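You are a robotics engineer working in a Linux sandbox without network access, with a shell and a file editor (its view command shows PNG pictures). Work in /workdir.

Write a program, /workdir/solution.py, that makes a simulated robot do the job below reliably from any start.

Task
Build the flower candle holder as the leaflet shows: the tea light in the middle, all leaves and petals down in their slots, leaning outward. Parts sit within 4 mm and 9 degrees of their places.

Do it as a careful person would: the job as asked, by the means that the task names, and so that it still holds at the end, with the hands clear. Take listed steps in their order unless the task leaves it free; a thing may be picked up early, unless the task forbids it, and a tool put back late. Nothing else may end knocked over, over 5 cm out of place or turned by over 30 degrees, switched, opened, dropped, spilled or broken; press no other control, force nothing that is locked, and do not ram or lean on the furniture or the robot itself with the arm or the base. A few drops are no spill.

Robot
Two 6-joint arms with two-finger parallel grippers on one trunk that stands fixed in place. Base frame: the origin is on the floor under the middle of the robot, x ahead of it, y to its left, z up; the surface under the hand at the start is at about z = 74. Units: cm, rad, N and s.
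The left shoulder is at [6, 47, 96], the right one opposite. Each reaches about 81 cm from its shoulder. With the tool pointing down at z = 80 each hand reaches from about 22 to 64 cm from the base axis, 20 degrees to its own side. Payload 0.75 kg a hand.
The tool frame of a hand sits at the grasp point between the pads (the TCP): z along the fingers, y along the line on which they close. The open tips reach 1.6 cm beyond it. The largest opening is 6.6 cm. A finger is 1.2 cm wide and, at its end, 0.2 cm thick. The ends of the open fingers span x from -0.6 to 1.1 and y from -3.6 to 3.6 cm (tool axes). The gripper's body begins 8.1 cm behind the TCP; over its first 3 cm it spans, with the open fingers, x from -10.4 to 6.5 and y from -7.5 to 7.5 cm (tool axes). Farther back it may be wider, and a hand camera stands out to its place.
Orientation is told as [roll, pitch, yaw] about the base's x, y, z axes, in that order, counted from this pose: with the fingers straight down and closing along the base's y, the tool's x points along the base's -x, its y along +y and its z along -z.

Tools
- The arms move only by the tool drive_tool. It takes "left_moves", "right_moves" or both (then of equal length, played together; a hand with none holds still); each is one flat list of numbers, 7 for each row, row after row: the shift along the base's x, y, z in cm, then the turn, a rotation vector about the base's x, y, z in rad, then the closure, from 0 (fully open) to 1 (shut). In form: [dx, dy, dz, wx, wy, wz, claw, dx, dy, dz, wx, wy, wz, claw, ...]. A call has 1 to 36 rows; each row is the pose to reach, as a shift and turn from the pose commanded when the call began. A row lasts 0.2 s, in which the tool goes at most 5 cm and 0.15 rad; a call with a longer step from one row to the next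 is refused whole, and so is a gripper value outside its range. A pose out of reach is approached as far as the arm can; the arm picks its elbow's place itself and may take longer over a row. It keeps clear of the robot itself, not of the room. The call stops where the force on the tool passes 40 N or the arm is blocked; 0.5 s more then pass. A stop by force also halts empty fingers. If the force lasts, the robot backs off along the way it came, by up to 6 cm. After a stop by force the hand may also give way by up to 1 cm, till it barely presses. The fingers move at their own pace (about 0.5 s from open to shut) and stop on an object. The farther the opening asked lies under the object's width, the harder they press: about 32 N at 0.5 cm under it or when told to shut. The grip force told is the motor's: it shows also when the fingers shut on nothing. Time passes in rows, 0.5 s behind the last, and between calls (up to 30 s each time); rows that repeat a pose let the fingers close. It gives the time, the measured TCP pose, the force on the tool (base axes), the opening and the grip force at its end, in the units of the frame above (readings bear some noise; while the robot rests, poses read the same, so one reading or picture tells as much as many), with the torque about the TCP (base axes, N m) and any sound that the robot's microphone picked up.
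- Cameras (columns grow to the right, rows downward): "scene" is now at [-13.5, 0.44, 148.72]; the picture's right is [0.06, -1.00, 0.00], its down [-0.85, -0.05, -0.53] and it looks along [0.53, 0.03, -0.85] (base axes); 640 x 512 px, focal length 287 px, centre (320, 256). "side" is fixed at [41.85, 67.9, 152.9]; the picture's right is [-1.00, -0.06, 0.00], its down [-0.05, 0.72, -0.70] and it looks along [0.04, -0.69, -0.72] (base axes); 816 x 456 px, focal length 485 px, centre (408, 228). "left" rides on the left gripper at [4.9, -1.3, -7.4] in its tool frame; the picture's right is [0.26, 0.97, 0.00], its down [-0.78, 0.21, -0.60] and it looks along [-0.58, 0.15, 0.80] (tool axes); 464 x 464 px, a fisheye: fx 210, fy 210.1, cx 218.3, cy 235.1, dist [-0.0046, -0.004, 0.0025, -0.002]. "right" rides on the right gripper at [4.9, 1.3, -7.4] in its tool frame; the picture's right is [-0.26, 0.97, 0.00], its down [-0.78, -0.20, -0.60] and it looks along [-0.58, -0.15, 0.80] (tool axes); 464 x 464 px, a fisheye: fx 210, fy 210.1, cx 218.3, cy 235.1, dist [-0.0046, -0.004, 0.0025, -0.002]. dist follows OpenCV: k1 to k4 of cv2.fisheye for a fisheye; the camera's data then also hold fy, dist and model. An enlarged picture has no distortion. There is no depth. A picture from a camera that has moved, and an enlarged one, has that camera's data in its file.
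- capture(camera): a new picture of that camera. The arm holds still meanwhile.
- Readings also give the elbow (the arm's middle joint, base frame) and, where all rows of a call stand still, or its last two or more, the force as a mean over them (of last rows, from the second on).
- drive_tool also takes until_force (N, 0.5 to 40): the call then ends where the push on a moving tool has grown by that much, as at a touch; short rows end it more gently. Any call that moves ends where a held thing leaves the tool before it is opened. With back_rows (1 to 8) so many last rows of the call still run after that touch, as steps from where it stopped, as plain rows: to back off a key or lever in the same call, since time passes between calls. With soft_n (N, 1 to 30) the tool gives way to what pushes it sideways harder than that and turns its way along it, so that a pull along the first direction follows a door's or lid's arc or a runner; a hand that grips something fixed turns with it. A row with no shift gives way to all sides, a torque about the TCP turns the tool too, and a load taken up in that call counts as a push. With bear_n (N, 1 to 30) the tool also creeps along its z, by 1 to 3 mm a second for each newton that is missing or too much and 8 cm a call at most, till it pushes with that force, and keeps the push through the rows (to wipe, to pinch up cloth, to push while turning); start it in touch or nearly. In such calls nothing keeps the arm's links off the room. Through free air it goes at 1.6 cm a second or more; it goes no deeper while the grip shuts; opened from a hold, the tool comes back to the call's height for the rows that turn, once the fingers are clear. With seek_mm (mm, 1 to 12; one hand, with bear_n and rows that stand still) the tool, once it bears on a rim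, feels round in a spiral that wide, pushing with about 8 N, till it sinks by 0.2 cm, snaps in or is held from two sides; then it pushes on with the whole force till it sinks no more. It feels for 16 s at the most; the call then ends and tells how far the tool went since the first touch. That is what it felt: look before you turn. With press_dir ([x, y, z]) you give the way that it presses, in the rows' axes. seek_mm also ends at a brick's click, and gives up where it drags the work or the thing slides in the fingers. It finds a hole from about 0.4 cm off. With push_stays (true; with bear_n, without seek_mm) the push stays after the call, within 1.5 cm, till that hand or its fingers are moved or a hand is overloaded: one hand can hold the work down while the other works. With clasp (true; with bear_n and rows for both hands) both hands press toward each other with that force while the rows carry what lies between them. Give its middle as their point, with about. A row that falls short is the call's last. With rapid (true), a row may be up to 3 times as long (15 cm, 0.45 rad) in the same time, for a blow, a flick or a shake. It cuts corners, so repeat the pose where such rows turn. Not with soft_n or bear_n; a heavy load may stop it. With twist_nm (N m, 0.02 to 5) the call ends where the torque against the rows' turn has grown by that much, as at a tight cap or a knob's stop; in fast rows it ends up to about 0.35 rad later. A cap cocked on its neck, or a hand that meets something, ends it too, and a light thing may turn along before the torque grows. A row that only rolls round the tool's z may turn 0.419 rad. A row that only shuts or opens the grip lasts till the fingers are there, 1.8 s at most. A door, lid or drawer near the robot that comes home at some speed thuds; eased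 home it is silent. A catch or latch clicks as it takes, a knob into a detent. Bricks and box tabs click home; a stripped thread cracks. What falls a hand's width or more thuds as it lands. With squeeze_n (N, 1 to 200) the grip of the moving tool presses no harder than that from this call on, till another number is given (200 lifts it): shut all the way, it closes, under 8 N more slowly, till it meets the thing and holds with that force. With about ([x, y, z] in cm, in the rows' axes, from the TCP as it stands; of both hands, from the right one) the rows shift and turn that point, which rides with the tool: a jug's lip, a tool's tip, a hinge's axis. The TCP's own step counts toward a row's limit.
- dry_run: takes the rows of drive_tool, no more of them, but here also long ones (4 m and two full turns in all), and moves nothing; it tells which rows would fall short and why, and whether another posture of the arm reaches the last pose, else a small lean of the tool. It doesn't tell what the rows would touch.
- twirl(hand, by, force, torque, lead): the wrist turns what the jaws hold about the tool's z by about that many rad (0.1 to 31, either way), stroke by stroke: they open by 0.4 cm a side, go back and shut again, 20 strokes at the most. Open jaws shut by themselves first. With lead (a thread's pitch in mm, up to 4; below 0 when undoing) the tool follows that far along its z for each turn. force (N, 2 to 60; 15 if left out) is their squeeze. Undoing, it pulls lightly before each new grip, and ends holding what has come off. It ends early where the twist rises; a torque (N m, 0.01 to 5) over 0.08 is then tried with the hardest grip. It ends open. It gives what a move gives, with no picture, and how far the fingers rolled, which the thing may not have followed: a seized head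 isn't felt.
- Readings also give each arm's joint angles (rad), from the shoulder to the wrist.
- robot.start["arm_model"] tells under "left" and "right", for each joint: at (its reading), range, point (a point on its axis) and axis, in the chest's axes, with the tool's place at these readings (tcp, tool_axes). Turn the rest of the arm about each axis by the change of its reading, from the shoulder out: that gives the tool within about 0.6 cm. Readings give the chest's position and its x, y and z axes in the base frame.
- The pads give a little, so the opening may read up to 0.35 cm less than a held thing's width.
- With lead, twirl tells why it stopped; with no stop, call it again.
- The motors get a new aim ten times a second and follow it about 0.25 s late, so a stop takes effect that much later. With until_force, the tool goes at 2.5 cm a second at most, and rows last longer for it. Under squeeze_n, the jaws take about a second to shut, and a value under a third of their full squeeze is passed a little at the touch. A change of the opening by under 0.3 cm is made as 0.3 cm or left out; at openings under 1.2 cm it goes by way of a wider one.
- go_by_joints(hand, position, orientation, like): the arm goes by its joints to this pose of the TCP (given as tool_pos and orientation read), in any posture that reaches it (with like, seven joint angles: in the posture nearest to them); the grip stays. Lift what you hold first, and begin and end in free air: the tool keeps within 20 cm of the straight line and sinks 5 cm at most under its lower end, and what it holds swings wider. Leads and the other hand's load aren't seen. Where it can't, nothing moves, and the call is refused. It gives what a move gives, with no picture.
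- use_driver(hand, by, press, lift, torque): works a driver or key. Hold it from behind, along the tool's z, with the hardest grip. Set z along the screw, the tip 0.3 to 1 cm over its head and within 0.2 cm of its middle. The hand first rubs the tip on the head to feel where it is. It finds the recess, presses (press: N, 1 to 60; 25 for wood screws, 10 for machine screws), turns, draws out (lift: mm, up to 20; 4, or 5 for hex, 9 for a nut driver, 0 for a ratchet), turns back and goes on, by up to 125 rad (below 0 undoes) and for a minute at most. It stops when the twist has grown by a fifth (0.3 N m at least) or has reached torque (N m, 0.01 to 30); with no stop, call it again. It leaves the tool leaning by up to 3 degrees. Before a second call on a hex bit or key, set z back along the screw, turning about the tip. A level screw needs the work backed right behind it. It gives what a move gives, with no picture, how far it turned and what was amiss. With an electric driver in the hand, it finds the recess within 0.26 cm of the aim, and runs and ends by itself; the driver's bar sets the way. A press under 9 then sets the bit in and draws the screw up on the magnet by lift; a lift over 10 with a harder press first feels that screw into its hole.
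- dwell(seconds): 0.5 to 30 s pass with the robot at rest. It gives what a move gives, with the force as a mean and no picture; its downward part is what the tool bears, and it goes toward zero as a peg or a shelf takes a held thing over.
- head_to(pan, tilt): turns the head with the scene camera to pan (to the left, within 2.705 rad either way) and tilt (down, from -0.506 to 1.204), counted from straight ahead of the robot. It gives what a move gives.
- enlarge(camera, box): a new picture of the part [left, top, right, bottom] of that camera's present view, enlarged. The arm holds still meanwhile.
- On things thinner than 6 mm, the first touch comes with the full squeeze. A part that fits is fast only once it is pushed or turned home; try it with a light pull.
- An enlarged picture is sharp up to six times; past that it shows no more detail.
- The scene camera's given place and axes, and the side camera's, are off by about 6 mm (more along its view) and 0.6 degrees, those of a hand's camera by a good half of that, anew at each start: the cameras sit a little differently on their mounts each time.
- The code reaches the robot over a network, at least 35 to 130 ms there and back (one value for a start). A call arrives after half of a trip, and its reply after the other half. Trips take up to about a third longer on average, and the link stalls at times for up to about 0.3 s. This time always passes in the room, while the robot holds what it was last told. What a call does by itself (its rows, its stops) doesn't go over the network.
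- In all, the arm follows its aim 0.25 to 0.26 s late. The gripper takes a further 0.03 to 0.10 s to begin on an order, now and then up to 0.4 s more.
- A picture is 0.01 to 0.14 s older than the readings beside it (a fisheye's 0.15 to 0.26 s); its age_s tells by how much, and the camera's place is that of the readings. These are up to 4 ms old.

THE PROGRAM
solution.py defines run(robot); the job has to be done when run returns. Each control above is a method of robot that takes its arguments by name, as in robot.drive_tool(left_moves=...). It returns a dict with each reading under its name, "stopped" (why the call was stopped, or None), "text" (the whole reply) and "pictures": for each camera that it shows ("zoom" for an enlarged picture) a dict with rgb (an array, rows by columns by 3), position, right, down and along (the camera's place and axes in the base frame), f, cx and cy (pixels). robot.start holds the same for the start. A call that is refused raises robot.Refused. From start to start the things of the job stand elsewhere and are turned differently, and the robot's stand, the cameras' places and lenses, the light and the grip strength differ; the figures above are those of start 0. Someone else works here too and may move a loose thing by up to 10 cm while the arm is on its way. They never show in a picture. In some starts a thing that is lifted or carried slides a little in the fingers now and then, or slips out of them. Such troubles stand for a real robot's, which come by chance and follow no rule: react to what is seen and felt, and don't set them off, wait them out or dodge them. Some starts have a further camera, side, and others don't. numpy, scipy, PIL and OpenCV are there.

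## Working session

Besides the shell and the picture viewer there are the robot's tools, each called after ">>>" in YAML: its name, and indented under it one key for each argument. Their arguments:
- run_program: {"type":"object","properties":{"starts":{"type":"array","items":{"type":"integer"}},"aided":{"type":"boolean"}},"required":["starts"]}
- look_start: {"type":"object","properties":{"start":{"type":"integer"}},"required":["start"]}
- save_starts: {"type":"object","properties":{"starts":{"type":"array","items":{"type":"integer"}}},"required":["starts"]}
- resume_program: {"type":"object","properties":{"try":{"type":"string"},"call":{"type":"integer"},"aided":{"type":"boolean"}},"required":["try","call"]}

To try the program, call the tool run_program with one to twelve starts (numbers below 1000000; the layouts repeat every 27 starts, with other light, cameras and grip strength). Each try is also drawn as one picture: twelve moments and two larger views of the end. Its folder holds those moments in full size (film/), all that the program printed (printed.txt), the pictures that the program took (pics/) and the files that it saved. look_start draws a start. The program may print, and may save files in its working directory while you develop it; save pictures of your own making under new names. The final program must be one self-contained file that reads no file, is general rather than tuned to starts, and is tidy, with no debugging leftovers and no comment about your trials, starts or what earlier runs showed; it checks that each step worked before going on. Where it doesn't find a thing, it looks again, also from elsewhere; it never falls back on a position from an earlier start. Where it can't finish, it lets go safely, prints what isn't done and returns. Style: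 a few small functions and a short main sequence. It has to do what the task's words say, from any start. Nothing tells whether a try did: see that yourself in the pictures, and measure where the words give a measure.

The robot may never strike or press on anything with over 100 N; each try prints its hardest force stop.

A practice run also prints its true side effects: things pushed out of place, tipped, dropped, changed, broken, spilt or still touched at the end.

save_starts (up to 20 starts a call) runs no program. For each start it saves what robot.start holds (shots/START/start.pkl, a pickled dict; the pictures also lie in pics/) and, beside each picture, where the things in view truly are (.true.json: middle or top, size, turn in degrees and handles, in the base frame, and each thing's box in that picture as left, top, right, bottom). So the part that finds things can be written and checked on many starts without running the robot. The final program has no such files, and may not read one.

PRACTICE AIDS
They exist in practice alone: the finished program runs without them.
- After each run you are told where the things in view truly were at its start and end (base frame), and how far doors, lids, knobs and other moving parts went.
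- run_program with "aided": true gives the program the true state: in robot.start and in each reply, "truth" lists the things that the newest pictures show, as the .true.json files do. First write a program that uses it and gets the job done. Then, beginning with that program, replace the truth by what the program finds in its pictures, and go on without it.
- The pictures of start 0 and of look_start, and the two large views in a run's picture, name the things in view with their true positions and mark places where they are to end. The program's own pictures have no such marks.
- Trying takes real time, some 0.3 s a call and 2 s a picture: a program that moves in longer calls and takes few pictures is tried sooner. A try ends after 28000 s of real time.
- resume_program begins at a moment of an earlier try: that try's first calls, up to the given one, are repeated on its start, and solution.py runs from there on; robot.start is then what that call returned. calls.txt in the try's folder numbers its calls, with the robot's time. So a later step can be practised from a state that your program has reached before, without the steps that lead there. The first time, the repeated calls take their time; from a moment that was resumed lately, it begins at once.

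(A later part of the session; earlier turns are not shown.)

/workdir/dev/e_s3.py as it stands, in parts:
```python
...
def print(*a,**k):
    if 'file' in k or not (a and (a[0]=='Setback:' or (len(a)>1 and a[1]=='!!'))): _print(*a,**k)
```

>>> run_program:
  starts: [312,313,314,315,316,317,318,319,320,321,322,323]
  aided: false

```text
start 312: the program ran to its end; ended at 805 s after 539 calls; force stops 0; side effects: none; picture: runs/055_start312/film.png
truly, at the start (base frame, cm): flower base middle [52.2, -4.8, 75.2], turned -56.0 degrees; yellow tea light middle [51.3, 9.5, 74.7], turned -76.0 degrees; clay leaf middle [51.8, 35.4, 77.0], turned -94.0 degrees; clay leaf middle [51.3, 27.5, 77.0], turned -94.0 degrees; clay leaf middle [50.8, 19.5, 77.0], turned -94.0 degrees; clay leaf middle [60.5, 30.9, 77.0], turned -94.0 degrees; clay leaf middle [60.0, 22.9, 77.0], turned -94.0 degrees; clay petal middle [49.6, -21.2, 77.8], turned -64.0 degrees; clay petal middle [53.1, -28.3, 77.9], turned -64.0 degrees; clay petal middle [56.6, -35.5, 77.8], turned -64.0 degrees; clay petal middle [59.4, -20.8, 77.8], turned -64.0 degrees; clay petal middle [63.0, -28.0, 77.8], turned -64.0 degrees; leaf stand middle [53.5, 27.3, 74.9], turned -94.0 degrees; petal stand middle [55.2, -27.3, 74.9], turned -64.0 degrees
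truly, at the end (base frame, cm): flower base middle [35.0, 0.1, 75.2], turned -53.0 degrees; yellow tea light middle [35.0, 0.0, 76.4], turned -96.0 degrees; clay leaf middle [42.1, 0.1, 77.6], turned -89.0 degrees; clay leaf middle [37.3, -6.7, 77.6], turned -161.0 degrees; clay leaf middle [29.2, -4.2, 77.6], turned 127.0 degrees; clay leaf middle [37.1, 6.9, 77.6], turned -17.0 degrees; clay leaf middle [29.1, 4.2, 77.6], turned 55.0 degrees; clay petal middle [33.4, -5.0, 78.5], turned 163.0 degrees; clay petal middle [33.3, 5.0, 78.5], turned 19.0 degrees; clay petal middle [39.2, 3.2, 78.4], turned -53.0 degrees; clay petal middle [29.7, 0.0, 78.5], turned 91.0 degrees; clay petal middle [39.3, -3.0, 78.5], turned -125.0 degrees; leaf stand middle [53.7, 27.2, 74.9], turned -94.0 degrees; petal stand middle [55.2, -27.2, 74.9], turned -63.0 degrees

start 313: the program ran to its end; ended at 759 s after 527 calls; force stops 0; side effects: none; picture: runs/055_start313/film.png
truly, at the start (base frame, cm): flower base middle [54.9, -0.8, 75.2], turned -87.0 degrees; yellow tea light middle [37.1, 10.9, 74.7], turned -79.0 degrees; clay leaf middle [48.0, 39.5, 77.0], turned -125.0 degrees; clay leaf middle [43.4, 33.0, 77.0], turned -125.0 degrees; clay leaf middle [38.7, 26.4, 77.0], turned -125.0 degrees; clay leaf middle [53.0, 31.1, 77.0], turned -125.0 degrees; clay leaf middle [48.4, 24.5, 77.0], turned -125.0 degrees; clay petal middle [43.0, -15.9, 77.8], turned -87.0 degrees; clay petal middle [43.3, -23.9, 77.9], turned -87.0 degrees; clay petal middle [43.7, -31.9, 77.8], turned -87.0 degrees; clay petal middle [52.1, -19.5, 77.8], turned -87.0 degrees; clay petal middle [52.5, -27.5, 77.8], turned -87.0 degrees; leaf stand middle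 [45.2, 31.7, 74.9], turned -125.0 degrees; petal stand middle [45.7, -23.8, 74.9], turned -87.0 degrees; leaflet middle [76.7, 27.4, 87.3], turned -90.0 degrees
truly, at the end (base frame, cm): flower base middle [34.2, -0.6, 75.2], turned -89.0 degrees; yellow tea light middle [34.2, -0.7, 76.4], turned -90.0 degrees; clay leaf middle [32.1, -7.5, 77.6], turned 163.0 degrees; clay leaf middle [27.0, -0.8, 77.6], turned 91.0 degrees; clay leaf middle [31.8, 6.1, 77.6], turned 19.0 degrees; clay leaf middle [39.9, 3.7, 77.6], turned -53.0 degrees; clay leaf middle [40.1, -4.7, 77.6], turned -125.0 degrees; clay petal middle [29.9, 2.4, 78.5], turned 55.0 degrees; clay petal middle [35.7, 4.4, 78.5], turned -17.0 degrees; clay petal middle [30.0, -3.8, 78.5], turned 127.0 degrees; clay petal middle [35.9, -5.6, 78.5], turned -161.0 degrees; clay petal middle [39.4, -0.5, 78.4], turned -89.0 degrees; leaf stand middle [45.3, 31.6, 74.9], turned -125.0 degrees; petal stand middle [45.5, -24.0, 74.9], turned -87.0 degrees

start 314: the program ran to its end; ended at 797 s after 563 calls; force stops 0; side effects: none; picture: runs/055_start314/film.png
truly, at the start (base frame, cm): flower base middle [53.2, 2.0, 75.2], turned -94.0 degrees; yellow tea light middle [39.7, 10.3, 74.7], turned -90.0 degrees; clay leaf middle [37.6, 36.5, 77.0], turned -95.0 degrees; clay leaf middle [36.8, 28.5, 77.0], turned -95.0 degrees; clay leaf middle [36.1, 20.6, 77.0], turned -95.0 degrees; clay leaf middle [46.2, 31.7, 77.0], turned -95.0 degrees; clay leaf middle [45.4, 23.7, 77.0], turned -95.0 degrees; clay petal middle [47.7, -17.1, 77.8], turned -129.0 degrees; clay petal middle [42.7, -23.3, 77.9], turned -129.0 degrees; clay petal middle [37.6, -29.5, 77.8],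 turned -129.0 degrees; clay petal middle [52.2, -25.8, 77.8], turned -129.0 degrees; clay petal middle [47.1, -32.0, 77.8], turned -129.0 degrees; leaf stand middle [39.1, 28.3, 74.9], turned -95.0 degrees; petal stand middle [44.5, -24.7, 74.9], turned -129.0 degrees; leaflet middle [66.9, 41.9, 87.3], turned -106.0 degrees
truly, at the end (base frame, cm): flower base middle [34.0, -1.2, 75.2], turned -90.0 degrees; yellow tea light middle [34.1, -1.2, 76.4], turned -81.0 degrees; clay leaf middle [31.8, 5.6, 77.6], turned 18.0 degrees; clay leaf middle [39.8, 3.1, 77.6], turned -54.0 degrees; clay leaf middle [26.9, -1.3, 77.6], turned 90.0 degrees; clay leaf middle [39.9, -5.4, 77.6], turned -126.0 degrees; clay leaf middle [31.9, -8.0, 77.6], turned 162.0 degrees; clay petal middle [29.8, 1.8, 78.5], turned 54.0 degrees; clay petal middle [35.6, 3.8, 78.5], turned -18.0 degrees; clay petal middle [39.3, -1.2, 78.4], turned -90.0 degrees; clay petal middle [29.8, -4.3, 78.5], turned 126.0 degrees; clay petal middle [35.7, -6.2, 78.5], turned -162.0 degrees; leaf stand middle [38.6, 28.3, 74.9], turned -96.0 degrees; petal stand middle [44.3, -24.4, 74.9], turned -130.0 degrees; leaflet middle [66.9, 41.9, 87.3], turned -106.0 degrees

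start 315: the program ran to its end; ended at 758 s after 514 calls; force stops 0; side effects: none; picture: runs/055_start315/film.png
truly, at the start (base frame, cm): flower base middle [52.3, -3.6, 75.2], turned -80.0 degrees; yellow tea light middle [49.3, 13.3, 74.7], turned -105.0 degrees; clay leaf middle [53.9, 38.4, 77.0], turned -115.0 degrees; clay leaf middle [50.5, 31.1, 77.0], turned -115.0 degrees; clay leaf middle [47.2, 23.9, 77.0], turned -115.0 degrees; clay leaf middle [60.4, 31.0, 77.0], turned -115.0 degrees; clay leaf middle [57.1, 23.8, 77.0], turned -115.0 degrees; clay petal middle [41.4, -17.5, 77.8], turned -105.0 degrees; clay petal middle [39.3, -25.2, 77.9], turned -105.0 degrees; clay petal middle [37.3, -32.9, 77.8], turned -105.0 degrees; clay petal middle [49.1, -23.6, 77.8], turned -105.0 degrees; clay petal middle [47.0, -31.3, 77.8], turned -105.0 degrees; petal stand middle [41.6, -25.8, 74.9], turned -105.0 degrees; leaf stand middle [52.6, 30.2, 74.9], turned -115.0 degrees
truly, at the end (base frame, cm): flower base middle [34.3, 0.0, 75.2], turned -79.0 degrees; yellow tea light middle [34.3, -0.1, 76.4], turned -125.0 degrees; clay leaf middle [33.4, -7.2, 77.6], turned 173.0 degrees; clay leaf middle [30.7, 6.2, 77.6], turned 29.0 degrees; clay leaf middle [27.2, -1.5, 77.6], turned 101.0 degrees; clay leaf middle [39.1, 5.2, 77.6], turned -43.0 degrees; clay leaf middle [40.8, -3.1, 77.6], turned -115.0 degrees; clay petal middle [34.8, 5.2, 78.5], turned -7.0 degrees; clay petal middle [39.4, 1.0, 78.4], turned -79.0 degrees; clay petal middle [30.7, -3.9, 78.5], turned 137.0 degrees; clay petal middle [36.8, -4.6, 78.5], turned -151.0 degrees; clay petal middle [29.5, 2.2, 78.5], turned 65.0 degrees; petal stand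 middle [41.8, -25.7, 74.9], turned -104.0 degrees; leaf stand middle [52.4, 30.3, 74.9], turned -114.0 degrees

start 316: the program ran to its end; ended at 848 s after 568 calls; force stops 0; side effects: none; picture: runs/055_start316/film.png
truly, at the start (base frame, cm): flower base middle [47.5, -2.7, 75.2], turned -109.0 degrees; yellow tea light middle [33.2, 0.3, 74.7], turned -79.0 degrees; clay leaf middle [54.7, 39.6, 77.0], turned -104.0 degrees; clay leaf middle [52.7, 31.8, 77.0], turned -104.0 degrees; clay leaf middle [50.8, 24.1, 77.0], turned -104.0 degrees; clay leaf middle [62.5, 33.5, 77.0], turned -104.0 degrees; clay leaf middle [60.5, 25.7, 77.0], turned -104.0 degrees; clay petal middle [43.6, -18.4, 77.8], turned -98.0 degrees; clay petal middle [42.5, -26.3, 77.9], turned -98.0 degrees; clay petal middle [41.4, -34.3, 77.8], turned -98.0 degrees; clay petal middle [52.0, -23.6, 77.8], turned -98.0 degrees; clay petal middle [50.9, -31.6, 77.8], turned -98.0 degrees; leaf stand middle [54.9, 31.3, 74.9], turned -104.0 degrees; petal stand middle [44.9, -26.7, 74.9], turned -98.0 degrees
truly, at the end (base frame, cm): flower base middle [33.5, 0.8, 75.2], turned -103.0 degrees; yellow tea light middle [33.6, 0.8, 76.4], turned -118.0 degrees; clay leaf middle [29.9, -5.4, 77.6], turned 149.0 degrees; clay leaf middle [26.5, 2.3, 77.6], turned 77.0 degrees; clay leaf middle [40.1, 3.6, 77.6], turned -67.0 degrees; clay leaf middle [32.9, 7.9, 77.6], turned 5.0 degrees; clay leaf middle [38.2, -4.7, 77.6], turned -139.0 degrees; clay petal middle [36.2, 5.3, 78.5], turned -31.0 degrees; clay petal middle [38.6, -0.4, 78.4], turned -103.0 degrees; clay petal middle [28.7, -1.3, 78.5], turned 113.0 degrees; clay petal middle [34.0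, -4.5, 78.5], turned -175.0 degrees; clay petal middle [30.1, 4.7, 78.5], turned 41.0 degrees; petal stand middle [45.1, -26.4, 74.9], turned -98.0 degrees; leaf stand middle [55.0, 31.3, 74.9], turned -105.0 degrees
Setback: the tea light is not where it was

start 317: the program ran to its end; ended at 753 s after 510 calls; force stops 0; side effects: none; picture: runs/055_start317/film.png
truly, at the start (base frame, cm): flower base middle [46.3, -0.6, 75.2], turned -70.0 degrees; yellow tea light middle [43.6, 18.0, 74.7], turned -120.0 degrees; clay leaf middle [52.2, 37.3, 77.0], turned -91.0 degrees; clay leaf middle [52.1, 29.3, 77.0], turned -91.0 degrees; clay leaf middle [52.0, 21.3, 77.0], turned -91.0 degrees; clay leaf middle [61.2, 33.1, 77.0], turned -91.0 degrees; clay leaf middle [61.0, 25.1, 77.0], turned -91.0 degrees; clay petal middle [51.3, -17.8, 77.8], turned -97.0 degrees; clay petal middle [50.4, -25.8, 77.9], turned -97.0 degrees; clay petal middle [49.5, -33.7, 77.8], turned -97.0 degrees; clay petal middle [59.8, -22.8, 77.8], turned -97.0 degrees; clay petal middle [58.9, -30.8, 77.8], turned -97.0 degrees; leaf stand middle [54.3, 29.2, 74.9], turned -91.0 degrees
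truly, at the end (base frame, cm): flower base middle [34.1, -0.7, 75.2], turned -74.0 degrees; yellow tea light middle [34.1, -0.8, 76.4], turned -145.0 degrees; clay leaf middle [30.1, 5.3, 77.6], turned 34.0 degrees; clay leaf middle [40.8, -3.2, 77.6], turned -110.0 degrees; clay leaf middle [33.8, -7.9, 77.6], turned 178.0 degrees; clay leaf middle [38.5, 4.9, 77.6], turned -38.0 degrees; clay leaf middle [27.2, -2.7, 77.6], turned 106.0 degrees; clay petal middle [37.0, -5.1, 78.5], turned -146.0 degrees; clay petal middle [34.3, 4.5, 78.5], turned -2.0 degrees; clay petal middle [39.1, 0.7, 78.4], turned -74.0 degrees; clay petal middle [30.9, -4.8, 78.5], turned 142.0 degrees; clay petal middle [29.2, 1.1, 78.5], turned 70.0 degrees; leaf stand middle [54.4, 29.2, 74.9], turned -91.0 degrees; petal stand middle [52.7, -26.1, 74.9], turned -96.0 degrees

start 318: the program ran to its end; ended at 750 s after 542 calls; force stops 0; side effects: none; picture: runs/055_start318/film.png
truly, at the start (base frame, cm): flower base middle [46.8, -1.6, 75.2], turned -110.0 degrees; yellow tea light middle [46.2, 11.1, 74.7], turned -105.0 degrees; clay leaf middle [51.4, 39.3, 77.0], turned -108.0 degrees; clay leaf middle [49.0, 31.7, 77.0], turned -108.0 degrees; clay leaf middle [46.5, 24.1, 77.0], turned -108.0 degrees; clay leaf middle [58.8, 32.7, 77.0], turned -108.0 degrees; clay leaf middle [56.3, 25.1, 77.0], turned -108.0 degrees; clay petal middle [37.6, -26.5, 77.8], turned -55.0 degrees; clay petal middle [42.2, -33.1, 77.9], turned -55.0 degrees; clay petal middle [46.8, -39.6, 77.8], turned -55.0 degrees; clay petal middle [47.2, -24.6, 77.8], turned -55.0 degrees; clay petal middle [51.8, -31.2, 77.8], turned -55.0 degrees; leaf stand middle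 [51.1, 31.0, 74.9], turned -108.0 degrees; petal stand middle [44.1, -31.7, 74.9], turned -55.0 degrees
truly, at the end (base frame, cm): flower base middle [33.3, -0.9, 75.2], turned -109.0 degrees; yellow tea light middle [33.3, -0.9, 76.4], turned -117.0 degrees; clay leaf middle [29.0, -6.6, 77.6], turned 143.0 degrees; clay leaf middle [33.5, 6.3, 77.6], turned -1.0 degrees; clay leaf middle [40.2, 1.2, 77.6], turned -73.0 degrees; clay leaf middle [26.6, 1.4, 77.6], turned 71.0 degrees; clay leaf middle [37.4, -6.8, 77.6], turned -145.0 degrees; clay petal middle [33.3, -6.1, 78.5], turned 179.0 degrees; clay petal middle [28.3, -2.5, 78.5], turned 107.0 degrees; clay petal middle [38.3, -2.6, 78.4], turned -109.0 degrees; clay petal middle [30.3, 3.4, 78.5], turned 35.0 degrees; clay petal middle [36.5, 3.3, 78.5], turned -37.0 degrees; petal stand middle [44.2, -31.8, 74.9], turned -55.0 degrees; leaf stand middle [50.9, 31.1, 74.9], turned -108.0 degrees

start 319: the program ran to its end; ended at 830 s after 565 calls; force stops 0; side effects: none; picture: runs/055_start319/film.png
truly, at the start (base frame, cm): flower base middle [50.5, -3.5, 75.2], turned -72.0 degrees; yellow tea light middle [33.6, 0.7, 74.7], turned -83.0 degrees; clay leaf middle [41.9, 36.2, 77.0], turned -109.0 degrees; clay leaf middle [39.3, 28.6, 77.0], turned -109.0 degrees; clay leaf middle [36.7, 21.0, 77.0], turned -109.0 degrees; clay leaf middle [49.1, 29.5, 77.0], turned -109.0 degrees; clay leaf middle [46.5, 21.9, 77.0], turned -109.0 degrees; clay petal middle [53.7, -19.4, 77.8], turned -59.0 degrees; clay petal middle [57.8, -26.3, 77.9], turned -59.0 degrees; clay petal middle [61.9, -33.1, 77.8], turned -59.0 degrees; clay petal middle [63.4, -18.2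, 77.8], turned -59.0 degrees; clay petal middle [67.5, -25.1, 77.8], turned -59.0 degrees; leaf stand middle [41.4, 27.9, 74.9], turned -109.0 degrees; petal stand middle [59.8, -25.1, 74.9], turned -59.0 degrees
truly, at the end (base frame, cm): flower base middle [35.4, 0.1, 75.2], turned -70.0 degrees; yellow tea light middle [35.4, 0.1, 76.4], turned -76.0 degrees; clay leaf middle [31.0, 5.7, 77.6], turned 38.0 degrees; clay leaf middle [39.4, 6.0, 77.6], turned -34.0 degrees; clay leaf middle [28.6, -2.4, 77.6], turned 110.0 degrees; clay leaf middle [42.2, -1.9, 77.6], turned -106.0 degrees; clay leaf middle [35.5, -7.1, 77.6], turned -178.0 degrees; clay petal middle [30.3, 1.6, 78.5], turned 74.0 degrees; clay petal middle [32.4, -4.3, 78.5], turned 146.0 degrees; clay petal middle [40.3, 1.8, 78.4], turned -70.0 degrees; clay petal middle [38.6, -4.1, 78.5], turned -142.0 degrees; clay petal middle [35.2, 5.3, 78.5], turned 2.0 degrees; leaf stand middle [41.7, 27.9, 74.9], turned -107.0 degrees; petal stand middle [59.7, -25.2, 74.9], turned -60.0 degrees

start 320: the program ran to its end; ended at 841 s after 578 calls; force stops 0; side effects: none; picture: runs/055_start320/film.png
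truly, at the start (base frame, cm): flower base middle [53.2, 0.0, 75.2], turned -43.0 degrees; yellow tea light middle [36.1, -0.9, 74.7], turned -97.0 degrees; clay leaf middle [35.3, 34.9, 77.0], turned -67.0 degrees; clay leaf middle [38.5, 27.6, 77.0], turned -67.0 degrees; clay leaf middle [41.7, 20.3, 77.0], turned -67.0 degrees; clay leaf middle [45.2, 34.8, 77.0], turned -67.0 degrees; clay leaf middle [48.3, 27.5, 77.0], turned -67.0 degrees; clay petal middle [50.7, -18.5, 77.8], turned -88.0 degrees; clay petal middle [51.0, -26.5, 77.9], turned -88.0 degrees; clay petal middle [51.3, -34.5, 77.8], turned -88.0 degrees; clay petal middle [59.8, -22.1, 77.8], turned -88.0 degrees; clay petal middle [60.1, -30.1, 77.8], turned -88.0 degrees; leaf stand middle [40.5, 28.5, 74.9], turned -67.0 degrees; petal stand middle [53.3, -26.4, 74.9], turned -88.0 degrees
truly, at the end (base frame, cm): flower base middle [34.3, 0.1, 75.2], turned -37.0 degrees; yellow tea light middle [34.2, 0.1, 76.4], turned -100.0 degrees; clay leaf middle [34.4, 7.3, 77.6], turned -1.0 degrees; clay leaf middle [30.0, -5.6, 77.6], turned 143.0 degrees; clay leaf middle [41.1, 2.2, 77.6], turned -73.0 degrees; clay leaf middle [27.5, 2.4, 77.6], turned 71.0 degrees; clay leaf middle [38.4, -5.7, 77.6], turned -145.0 degrees; clay petal middle [31.2, 4.4, 78.5], turned 35.0 degrees; clay petal middle [37.4, 4.3, 78.4], turned -37.0 degrees; clay petal middle [39.2, -1.6, 78.5], turned -109.0 degrees; clay petal middle [34.2, -5.1, 78.5], turned 179.0 degrees; clay petal middle [29.3, -1.4, 78.5], turned 107.0 degrees; leaf stand middle [40.9, 28.4, 74.9], turned -67.0 degrees; petal stand middle [53.2, -26.5, 74.9], turned -87.0 degrees

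start 321: the program ran to its end; ended at 875 s after 575 calls; force stops 0; side effects: none; picture: runs/055_start321/film.png
truly, at the start (base frame, cm): flower base middle [48.3, -0.7, 75.2], turned -113.0 degrees; yellow tea light middle [32.4, 4.6, 74.7], turned -92.0 degrees; clay leaf middle [36.4, 35.1, 77.0], turned -50.0 degrees; clay leaf middle [41.5, 28.9, 77.0], turned -50.0 degrees; clay leaf middle [46.6, 22.8, 77.0], turned -50.0 degrees; clay leaf middle [45.9, 37.7, 77.0], turned -50.0 degrees; clay leaf middle [51.0, 31.6, 77.0], turned -50.0 degrees; clay petal middle [63.5, -19.1, 77.8], turned -105.0 degrees; clay petal middle [61.5, -26.9, 77.9], turned -105.0 degrees; clay petal middle [59.4, -34.6, 77.8], turned -105.0 degrees; clay petal middle [71.2, -25.3, 77.8], turned -105.0 degrees; clay petal middle [69.2, -33.0, 77.8], turned -105.0 degrees; leaf stand middle [43.2, 30.3, 74.9], turned -50.0 degrees
truly, at the end (base frame, cm): flower base middle [34.2, -0.2, 75.2], turned -114.0 degrees; yellow tea light middle [34.2, -0.2, 76.4], turned -63.0 degrees; clay leaf middle [37.8, -6.4, 77.6], turned -150.0 degrees; clay leaf middle [34.9, 7.0, 77.6], turned -6.0 degrees; clay leaf middle [41.2, 1.3, 77.6], turned -78.0 degrees; clay leaf middle [27.6, 2.7, 77.6], turned 66.0 degrees; clay leaf middle [29.4, -5.5, 77.6], turned 138.0 degrees; clay petal middle [33.7, -5.4, 78.5], turned 174.0 degrees; clay petal middle [29.1, -1.3, 78.5], turned 102.0 degrees; clay petal middle [39.0, -2.3, 78.4], turned -114.0 degrees; clay petal middle [31.6, 4.4, 78.5], turned 30.0 degrees; clay petal middle [37.7, 3.8, 78.5], turned -42.0 degrees; leaf stand middle [43.3, 30.2, 74.9], turned -51.0 degrees; petal stand middle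 [63.5, -27.5, 74.9], turned -105.0 degrees; leaflet middle [75.0, 36.4, 87.3], turned -109.0 degrees
Setback: the petal has shifted in the fingers

start 322: the program ran to its end; ended at 787 s after 530 calls; force stops 0; side effects: none; picture: runs/055_start322/film.png
truly, at the start (base frame, cm): flower base middle [51.6, 1.5, 75.2], turned -97.0 degrees; yellow tea light middle [36.5, 6.9, 74.7], turned -103.0 degrees; clay leaf middle [56.7, 36.9, 77.0], turned -106.0 degrees; clay leaf middle [54.5, 29.2, 77.0], turned -106.0 degrees; clay leaf middle [52.3, 21.5, 77.0], turned -106.0 degrees; clay leaf middle [64.2, 30.6, 77.0], turned -106.0 degrees; clay leaf middle [62.1, 22.9, 77.0], turned -106.0 degrees; clay petal middle [53.6, -18.6, 77.8], turned -70.0 degrees; clay petal middle [56.3, -26.1, 77.9], turned -70.0 degrees; clay petal middle [59.1, -33.6, 77.8], turned -70.0 degrees; clay petal middle [63.4, -19.3, 77.8], turned -70.0 degrees; clay petal middle [66.2, -26.8, 77.8], turned -70.0 degrees; leaf stand middle [56.6, 28.6, 74.9], turned -106.0 degrees; leaflet middle [80.5, 33.4, 87.3], turned -86.0 degrees
truly, at the end (base frame, cm): flower base middle [33.4, -0.2, 75.2], turned -94.0 degrees; yellow tea light middle [33.5, -0.3, 76.4], turned -112.0 degrees; clay leaf middle [38.9, -4.9, 77.6], turned -131.0 degrees; clay leaf middle [30.7, -6.9, 77.6], turned 158.0 degrees; clay leaf middle [39.5, 3.5, 77.6], turned -58.0 degrees; clay leaf middle [31.8, 6.8, 77.6], turned 14.0 degrees; clay leaf middle [26.3, 0.3, 77.6], turned 86.0 degrees; clay petal middle [34.6, -5.3, 78.5], turned -166.0 degrees; clay petal middle [35.4, 4.6, 78.5], turned -22.0 degrees; clay petal middle [29.0, -3.0, 78.5], turned 121.0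 degrees; clay petal middle [29.4, 3.2, 78.5], turned 50.0 degrees; clay petal middle [38.6, -0.7, 78.4], turned -94.0 degrees; leaf stand middle [56.8, 28.5, 74.9], turned -106.0 degrees; petal stand middle [58.7, -25.2, 74.9], turned -71.0 degrees

start 323: the program ran to its end; ended at 778 s after 505 calls; force stops 0; side effects: none; picture: runs/055_start323/film.png
truly, at the start (base frame, cm): flower base middle [48.9, 0.5, 75.2], turned -117.0 degrees; yellow tea light middle [38.2, 14.8, 74.7], turned -98.0 degrees; clay leaf middle [55.7, 37.1, 77.0], turned -89.0 degrees; clay leaf middle [55.8, 29.1, 77.0], turned -89.0 degrees; clay leaf middle [55.9, 21.1, 77.0], turned -89.0 degrees; clay leaf middle [64.7, 33.2, 77.0], turned -89.0 degrees; clay leaf middle [64.8, 25.2, 77.0], turned -89.0 degrees; clay petal middle [45.7, -15.4, 77.8], turned -67.0 degrees; clay petal middle [48.9, -22.7, 77.9], turned -67.0 degrees; clay petal middle [52.1, -30.1, 77.8], turned -67.0 degrees; clay petal middle [55.6, -15.5, 77.8], turned -67.0 degrees; clay petal middle [58.7, -22.8, 77.8], turned -67.0 degrees; leaf stand middle [58.0, 29.1, 74.9], turned -89.0 degrees; petal stand middle [51.1, -21.8, 74.9], turned -67.0 degrees
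truly, at the end (base frame, cm): flower base middle [34.2, -1.0, 75.2], turned -121.0 degrees; yellow tea light middle [34.3, -1.0, 76.4], turned -108.0 degrees; clay leaf middle [36.9, -7.6, 77.6], turned -158.0 degrees; clay leaf middle [28.7, -5.6, 77.6], turned 131.0 degrees; clay leaf middle [41.4, -0.4, 77.6], turned -85.0 degrees; clay leaf middle [28.1, 2.7, 77.6], turned 59.0 degrees; clay leaf middle [35.9, 6.0, 77.6], turned -13.0 degrees; clay petal middle [32.2, 3.9, 78.5], turned 23.0 degrees; clay petal middle [38.2, 2.4, 78.5], turned -49.0 degrees; clay petal middle [38.7, -3.7, 78.4], turned -121.0 degrees; clay petal middle [29.0, -1.4, 78.5], turned 94.0 degrees; clay petal middle [33.0, -6.1, 78.5], turned 167.0 degrees; leaf stand middle [57.9, 29.2, 74.9], turned -90.0 degrees; petal stand middle [50.9, -22.0, 74.9], turned -67.0 degrees
```

```bash
cd /workdir; cmp solution.py /tmp/clean_054.py && echo same; for d in runs/055_start3*; do echo "== $d"; cat $d/printed.txt | tail -5; done; ls runs/055_start312; sed -n 1,60p dev/summ.py
```

```text
same
== runs/055_start312
== runs/055_start313
== runs/055_start314
== runs/055_start315
== runs/055_start316
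Setback: the tea light is not where it was
== runs/055_start317
== runs/055_start318
== runs/055_start319
== runs/055_start320
== runs/055_start321
Setback: the petal has shifted in the fingers
== runs/055_start322
== runs/055_start323
calls.txt
film
film.png
pics
printed.txt
solution.py
# summ.py RUN : one line per start
import glob,sys,re
for R in sys.argv[1:]:
  for D in sorted(glob.glob(f'/workdir/runs/{int(R):03d}_*')):
    L=open(D+'/trace.txt').read().splitlines(); cur=''
    for l in L:
        if len(l.split())<2 or not l[0].isdigit(): continue
        n,tag=l.split()[:2]
        if tag=='=====': cur+=' |'+n+l.split('part=')[1][0].upper()+'*'*('*' in l)
        elif tag=='wiggle': cur+='w'
        elif tag=='push': cur+='p'
        elif tag=='miss': cur+='m'
        elif tag=='jam': cur+='J'
        elif tag=='drag': cur+='D'
        elif tag=='slide': cur+='A'
        elif tag=='fetch': cur+='F'
        elif tag=='lay': cur+='Y'
        elif tag=='final': cur+='!'
        elif tag=='OFFSET': cur+='.'
        elif tag=='SEATED': cur+='S'
        elif tag=='TROUBLE': cur+=f' <{n} {l.split("why=")[-1]}> '
    print(D.split('/')[-1],cur.replace('...p.S','+').replace('...p.p.S','+2'))
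```

View /workdir/runs/055_start321/film.png

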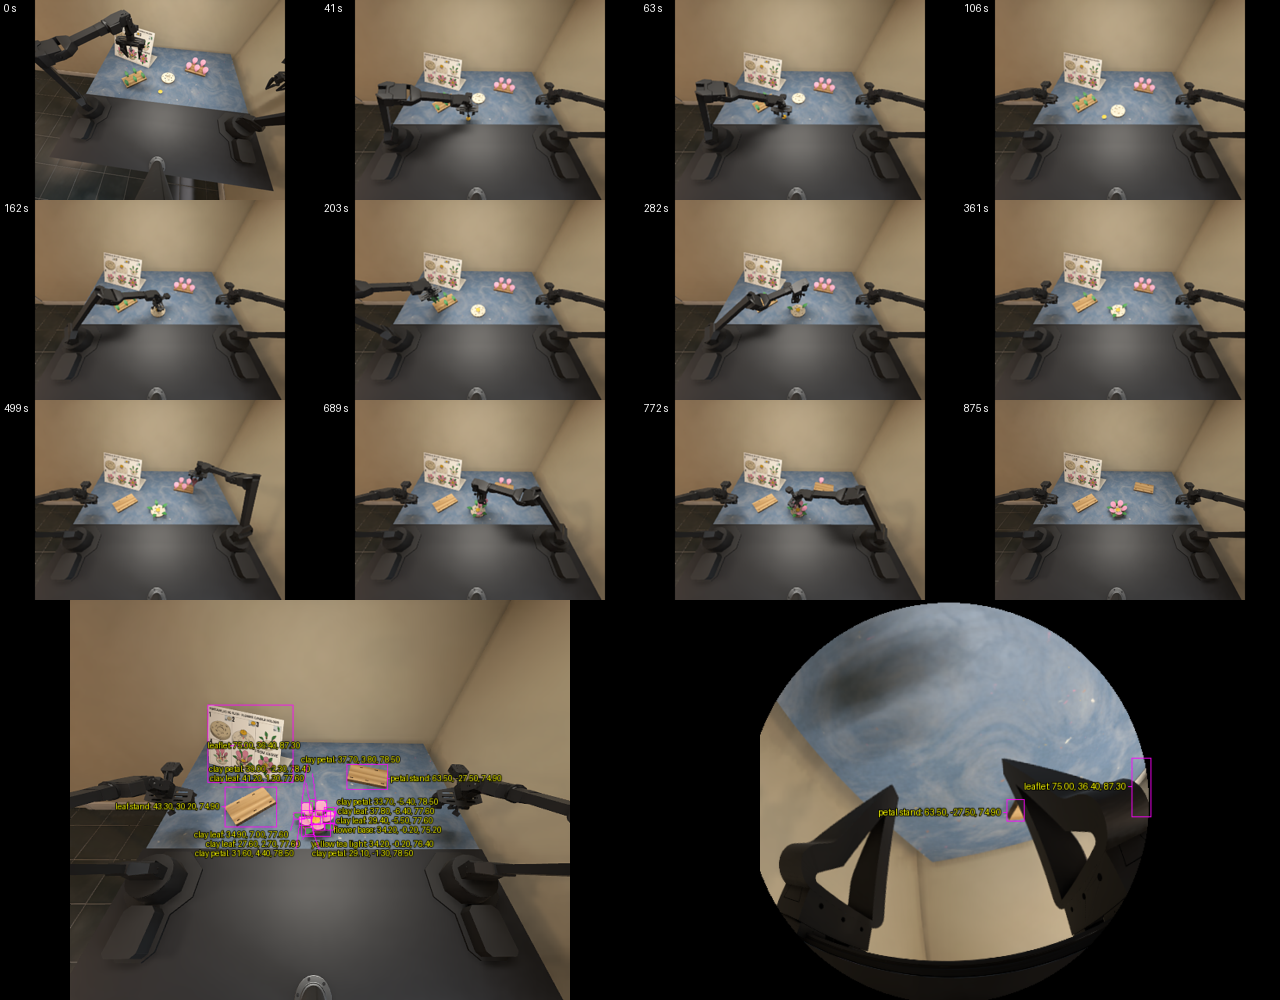

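```bash
cd /workdir; cat > /tmp/meas.py <<'E'
import numpy as np
D={
312:((35.0,0.1,-53),(35.0,0.0),[(42.1,0.1,-89),(37.3,-6.7,-161),(29.2,-4.2,127),(37.1,6.9,-17),(29.1,4.2,55)],[(33.4,-5.0,163),(33.3,5.0,19),(39.2,3.2,-53),(29.7,0.0,91),(39.3,-3.0,-125)]),
313:((34.2,-0.6,-89),(34.2,-0.7),[(32.1,-7.5,163),(27.0,-0.8,91),(31.8,6.1,19),(39.9,3.7,-53),(40.1,-4.7,-125)],[(29.9,2.4,55),(35.7,4.4,-17),(30.0,-3.8,127),(35.9,-5.6,-161),(39.4,-0.5,-89)]),
314:((34.0,-1.2,-90),(34.1,-1.2),[(31.8,5.6,18),(39.8,3.1,-54),(26.9,-1.3,90),(39.9,-5.4,-126),(31.9,-8.0,162)],[(29.8,1.8,54),(35.6,3.8,-18),(39.3,-1.2,-90),(29.8,-4.3,126),(35.7,-6.2,-162)]),
315:((34.3,0.0,-79),(34.3,-0.1),[(33.4,-7.2,173),(30.7,6.2,29),(27.2,-1.5,101),(39.1,5.2,-43),(40.8,-3.1,-115)],[(34.8,5.2,-7),(39.4,1.0,-79),(30.7,-3.9,137),(36.8,-4.6,-151),(29.5,2.2,65)]),
316:((33.5,0.8,-103),(33.6,0.8),[(29.9,-5.4,149),(26.5,2.3,77),(40.1,3.6,-67),(32.9,7.9,5),(38.2,-4.7,-139)],[(36.2,5.3,-31),(38.6,-0.4,-103),(28.7,-1.3,113),(34.0,-4.5,-175),(30.1,4.7,41)]),
317:((34.1,-0.7,-74),(34.1,-0.8),[(30.1,5.3,34),(40.8,-3.2,-110),(33.8,-7.9,178),(38.5,4.9,-38),(27.2,-2.7,106)],[(37.0,-5.1,-146),(34.3,4.5,-2),(39.1,0.7,-74),(30.9,-4.8,142),(29.2,1.1,70)]),
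318:((33.3,-0.9,-109),(33.3,-0.9),[(29.0,-6.6,143),(33.5,6.3,-1),(40.2,1.2,-73),(26.6,1.4,71),(37.4,-6.8,-145)],[(33.3,-6.1,179),(28.3,-2.5,107),(38.3,-2.6,-109),(30.3,3.4,35),(36.5,3.3,-37)]),
319:((35.4,0.1,-70),(35.4,0.1),[(31.0,5.7,38),(39.4,6.0,-34),(28.6,-2.4,110),(42.2,-1.9,-106),(35.5,-7.1,-178)],[(30.3,1.6,74),(32.4,-4.3,146),(40.3,1.8,-70),(38.6,-4.1,-142),(35.2,5.3,2)]),
320:((34.3,0.1,-37),(34.2,0.1),[(34.4,7.3,-1),(30.0,-5.6,143),(41.1,2.2,-73),(27.5,2.4,71),(38.4,-5.7,-145)],[(31.2,4.4,35),(37.4,4.3,-37),(39.2,-1.6,-109),(34.2,-5.1,179),(29.3,-1.4,107)]),
321:((34.2,-0.2,-114),(34.2,-0.2),[(37.8,-6.4,-150),(34.9,7.0,-6),(41.2,1.3,-78),(27.6,2.7,66),(29.4,-5.5,138)],[(33.7,-5.4,174),(29.1,-1.3,102),(39.0,-2.3,-114),(31.6,4.4,30),(37.7,3.8,-42)]),
322:((33.4,-0.2,-94),(33.5,-0.3),[(38.9,-4.9,-131),(30.7,-6.9,158),(39.5,3.5,-58),(31.8,6.8,14),(26.3,0.3,86)],[(34.6,-5.3,-166),(35.4,4.6,-22),(29.0,-3.0,121),(29.4,3.2,50),(38.6,-0.7,-94)]),
323:((34.2,-1.0,-121),(34.3,-1.0),[(36.9,-7.6,-158),(28.7,-5.6,131),(41.4,-0.4,-85),(28.1,2.7,59),(35.9,6.0,-13)],[(32.2,3.9,23),(38.2,2.4,-49),(38.7,-3.7,-121),(29.0,-1.4,94),(33.0,-6.1,167)]),
}
for s,(b,l,L,P) in D.items():
    out=[]
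    for parts,r,off in((L,7.16,36),(P,5.22,0)):
        slots=[b[2]+off+72*k for k in range(5)]; used=set(); e=[];a=[]
        for x,y,t in parts:
            d=[(t-q+180)%360-180 for q in slots]; k=int(np.argmin(np.abs(d))); used.add(k)
            th=np.radians(slots[k]+90)
            e.append(10*np.hypot(x-b[0]-r*np.cos(th),y-b[1]-r*np.sin(th))); a.append(abs(d[k]))
        out.append(f'{len(used)} slots, worst {max(e):.1f} mm {max(a)} deg')
    print(s,f'light {10*np.hypot(l[0]-b[0],l[1]-b[1]):.1f} mm |',' | '.join(out))
E
python /tmp/meas.py
```

```text
312 light 1.0 mm | 5 slots, worst 1.4 mm 0 deg | 5 slots, worst 1.3 mm 0 deg
313 light 1.0 mm | 5 slots, worst 1.0 mm 0 deg | 5 slots, worst 0.7 mm 0 deg
314 light 1.0 mm | 5 slots, worst 1.2 mm 0 deg | 5 slots, worst 0.9 mm 0 deg
315 light 1.0 mm | 5 slots, worst 1.5 mm 0 deg | 5 slots, worst 1.4 mm 0 deg
316 light 1.0 mm | 5 slots, worst 1.1 mm 0 deg | 5 slots, worst 1.1 mm 0 deg
317 light 1.0 mm | 5 slots, worst 0.7 mm 0 deg | 5 slots, worst 0.7 mm 0 deg
318 light 0.0 mm | 5 slots, worst 0.9 mm 0 deg | 5 slots, worst 0.9 mm 0 deg
319 light 0.0 mm | 5 slots, worst 1.6 mm 0 deg | 5 slots, worst 1.1 mm 0 deg
320 light 1.0 mm | 5 slots, worst 0.7 mm 0 deg | 5 slots, worst 1.1 mm 0 deg
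321 light 0.0 mm | 5 slots, worst 0.9 mm 0 deg | 5 slots, worst 1.2 mm 0 deg
322 light 1.4 mm | 5 slots, worst 1.4 mm 1 deg | 5 slots, worst 1.4 mm 1 deg
323 light 1.0 mm | 5 slots, worst 1.4 mm 1 deg | 5 slots, worst 1.0 mm 1 deg
```

>>> run_program:
  starts: [324,325,326]
  aided: false

```text
start 324: the program ran to its end; ended at 426 s after 301 calls; force stops 0; side effects: none; picture: runs/056_start324/film.png
truly, at the start (base frame, cm): flower base middle [50.5, -2.2, 75.2], turned -96.0 degrees; yellow tea light middle [36.7, -0.3, 74.7], turned -90.0 degrees; clay leaf middle [44.1, 34.0, 77.0], turned -89.0 degrees; clay leaf middle [44.3, 26.0, 77.0], turned -89.0 degrees; clay leaf middle [44.5, 18.1, 77.0], turned -89.0 degrees; clay leaf middle [53.2, 30.3, 77.0], turned -89.0 degrees; clay leaf middle [53.4, 22.3, 77.0], turned -89.0 degrees; clay petal middle [59.5, -15.8, 77.8], turned -117.0 degrees; clay petal middle [55.9, -22.9, 77.9], turned -117.0 degrees; clay petal middle [52.3, -30.1, 77.8], turned -117.0 degrees; clay petal middle [65.8, -23.4, 77.8], turned -117.0 degrees; clay petal middle [62.2, -30.5, 77.8], turned -117.0 degrees; leaf stand middle [46.5, 26.1, 74.9], turned -89.0 degrees; leaflet middle [75.7, 19.6, 87.3], turned -105.0 degrees
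truly, at the end (base frame, cm): flower base middle [31.5, -5.5, 75.2], turned -101.0 degrees; yellow tea light middle [31.5, -5.4, 76.4], turned -166.0 degrees; clay leaf middle [44.1, 34.0, 77.0], turned -89.0 degrees; clay leaf middle [44.3, 26.0, 77.0], turned -89.0 degrees; clay leaf middle [44.5, 18.1, 77.0], turned -89.0 degrees; clay leaf middle [53.2, 30.3, 77.0], turned -89.0 degrees; clay leaf middle [53.4, 22.3, 77.0], turned -89.0 degrees; clay petal middle [59.5, -15.8, 77.8], turned -117.0 degrees; clay petal middle [55.9, -22.9, 77.9], turned -117.0 degrees; clay petal middle [52.3, -30.1, 77.8], turned -117.0 degrees; clay petal middle [65.8, -23.4, 77.8], turned -117.0 degrees; clay petal middle [62.2, -30.5, 77.8], turned -117.0 degrees; leaf stand middle [46.5, 26.1, 74.9], turned -89.0 degrees; petal stand middle [58.0, -24.0, 74.9], turned -117.0 degrees
Setback: the fingers have missed the tea light
Setback: the tea light is out of reach
Setback: the tea light is out of reach
Setback: the tea light is out of reach
Setback: the tea light is out of reach
Setback: the tea light is out of reach
Setback: the tea light is out of reach
Setback: the tea light is out of reach
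Setback: the tea light is out of reach
Setback: the tea light is out of reach
Setback: the tea light is out of reach
Setback: the tea light is out of reach
Setback: the tea light is out of reach
Setback: the tea light is out of reach
Setback: the tea light is out of reach
Setback: the tea light is out of reach
Setback: the tea light is out of reach
Setback: the tea light is out of reach
Setback: the tea light is out of reach
Setback: the tea light is out of reach
Setback: the tea light is out of reach
Setback: the tea light is out of reach
Setback: the tea light is out of reach
Setback: the tea light is out of reach
Setback: the tea light is out of reach
Not finished. Empty seats: {'tea light': 0, 'leaf': 5, 'petal': 5}

start 325: the program ran to its end; ended at 809 s after 545 calls; force stops 0; side effects: none; picture: runs/056_start325/film.png
truly, at the start (base frame, cm): flower base middle [52.8, 2.5, 75.2], turned -89.0 degrees; yellow tea light middle [40.3, 4.6, 74.7], turned -90.0 degrees; clay leaf middle [54.3, 33.2, 77.0], turned -81.0 degrees; clay leaf middle [55.5, 25.3, 77.0], turned -81.0 degrees; clay leaf middle [56.7, 17.4, 77.0], turned -81.0 degrees; clay leaf middle [63.8, 30.6, 77.0], turned -81.0 degrees; clay leaf middle [65.0, 22.7, 77.0], turned -81.0 degrees; clay petal middle [45.3, -8.6, 77.8], turned -100.0 degrees; clay petal middle [43.9, -16.5, 77.9], turned -100.0 degrees; clay petal middle [42.5, -24.4, 77.8], turned -100.0 degrees; clay petal middle [53.4, -14.1, 77.8], turned -100.0 degrees; clay petal middle [52.1, -22.0, 77.8], turned -100.0 degrees; petal stand middle [46.2, -16.9, 74.9], turned -100.0 degrees; leaf stand middle [57.7, 25.6, 74.9], turned -81.0 degrees
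truly, at the end (base frame, cm): flower base middle [33.6, -1.0, 75.2], turned -89.0 degrees; yellow tea light middle [33.6, -1.0, 76.4], turned -106.0 degrees; clay leaf middle [26.4, -1.1, 77.6], turned 91.0 degrees; clay leaf middle [31.3, 5.8, 77.6], turned 19.0 degrees; clay leaf middle [31.5, -7.9, 77.6], turned 163.0 degrees; clay leaf middle [39.3, 3.3, 77.6], turned -53.0 degrees; clay leaf middle [39.4, -5.1, 77.6], turned -125.0 degrees; clay petal middle [29.3, 2.0, 78.5], turned 55.0 degrees; clay petal middle [35.1, 4.0, 78.5], turned -17.0 degrees; clay petal middle [38.8, -0.9, 78.4], turned -89.0 degrees; clay petal middle [29.4, -4.2, 78.5], turned 127.0 degrees; clay petal middle [35.3, -6.0, 78.5], turned -161.0 degrees; leaf stand middle [57.6, 25.6, 74.9], turned -81.0 degrees; petal stand middle [46.1, -16.7, 74.9], turned -99.0 degrees

start 326: the program ran to its end; ended at 1028 s after 664 calls; force stops 0; side effects: none; picture: runs/056_start326/film.png
truly, at the start (base frame, cm): flower base middle [48.2, -3.1, 75.2], turned -61.0 degrees; yellow tea light middle [51.2, 13.2, 74.7], turned -68.0 degrees; clay leaf middle [46.7, 36.4, 77.0], turned -98.0 degrees; clay leaf middle [45.5, 28.5, 77.0], turned -98.0 degrees; clay leaf middle [44.4, 20.6, 77.0], turned -98.0 degrees; clay leaf middle [55.0, 31.2, 77.0], turned -98.0 degrees; clay leaf middle [53.9, 23.2, 77.0], turned -98.0 degrees; clay petal middle [46.6, -18.0, 77.8], turned -80.0 degrees; clay petal middle [47.9, -25.9, 77.9], turned -80.0 degrees; clay petal middle [49.3, -33.8, 77.8], turned -80.0 degrees; clay petal middle [56.1, -20.4, 77.8], turned -80.0 degrees; clay petal middle [57.5, -28.3, 77.8], turned -80.0 degrees; petal stand middle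 [50.2, -25.5, 74.9], turned -80.0 degrees; leaf stand middle [47.7, 28.2, 74.9], turned -98.0 degrees
truly, at the end (base frame, cm): flower base middle [35.5, -1.3, 75.2], turned -56.0 degrees; yellow tea light middle [35.5, -1.3, 76.4], turned -82.0 degrees; clay leaf middle [29.8, 3.2, 77.6], turned 52.0 degrees; clay leaf middle [37.4, -8.2, 77.6], turned -164.0 degrees; clay leaf middle [29.5, -5.2, 77.6], turned 124.0 degrees; clay leaf middle [38.0, 5.4, 77.6], turned -20.0 degrees; clay leaf middle [42.6, -1.6, 77.6], turned -92.0 degrees; clay petal middle [39.5, -4.6, 78.5], turned -129.0 degrees; clay petal middle [34.0, 3.8, 78.5], turned 16.0 degrees; clay petal middle [39.8, 1.6, 78.4], turned -56.0 degrees; clay petal middle [33.6, -6.2, 78.5], turned 160.0 degrees; clay petal middle [30.2, -1.1, 78.5], turned 88.0 degrees; leaf stand middle [47.7, 28.1, 74.9], turned -98.0 degrees; petal stand middle [50.6, -26.2, 74.9], turned -79.0 degrees; leaflet middle [74.1, 39.9, 87.3], turned -77.0 degrees
Setback: the base is not clearly seen
Setback: right arm stopped: stopped in row 10 (right hand): the held thing left the tool; the commanded pose is now the measured one
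```

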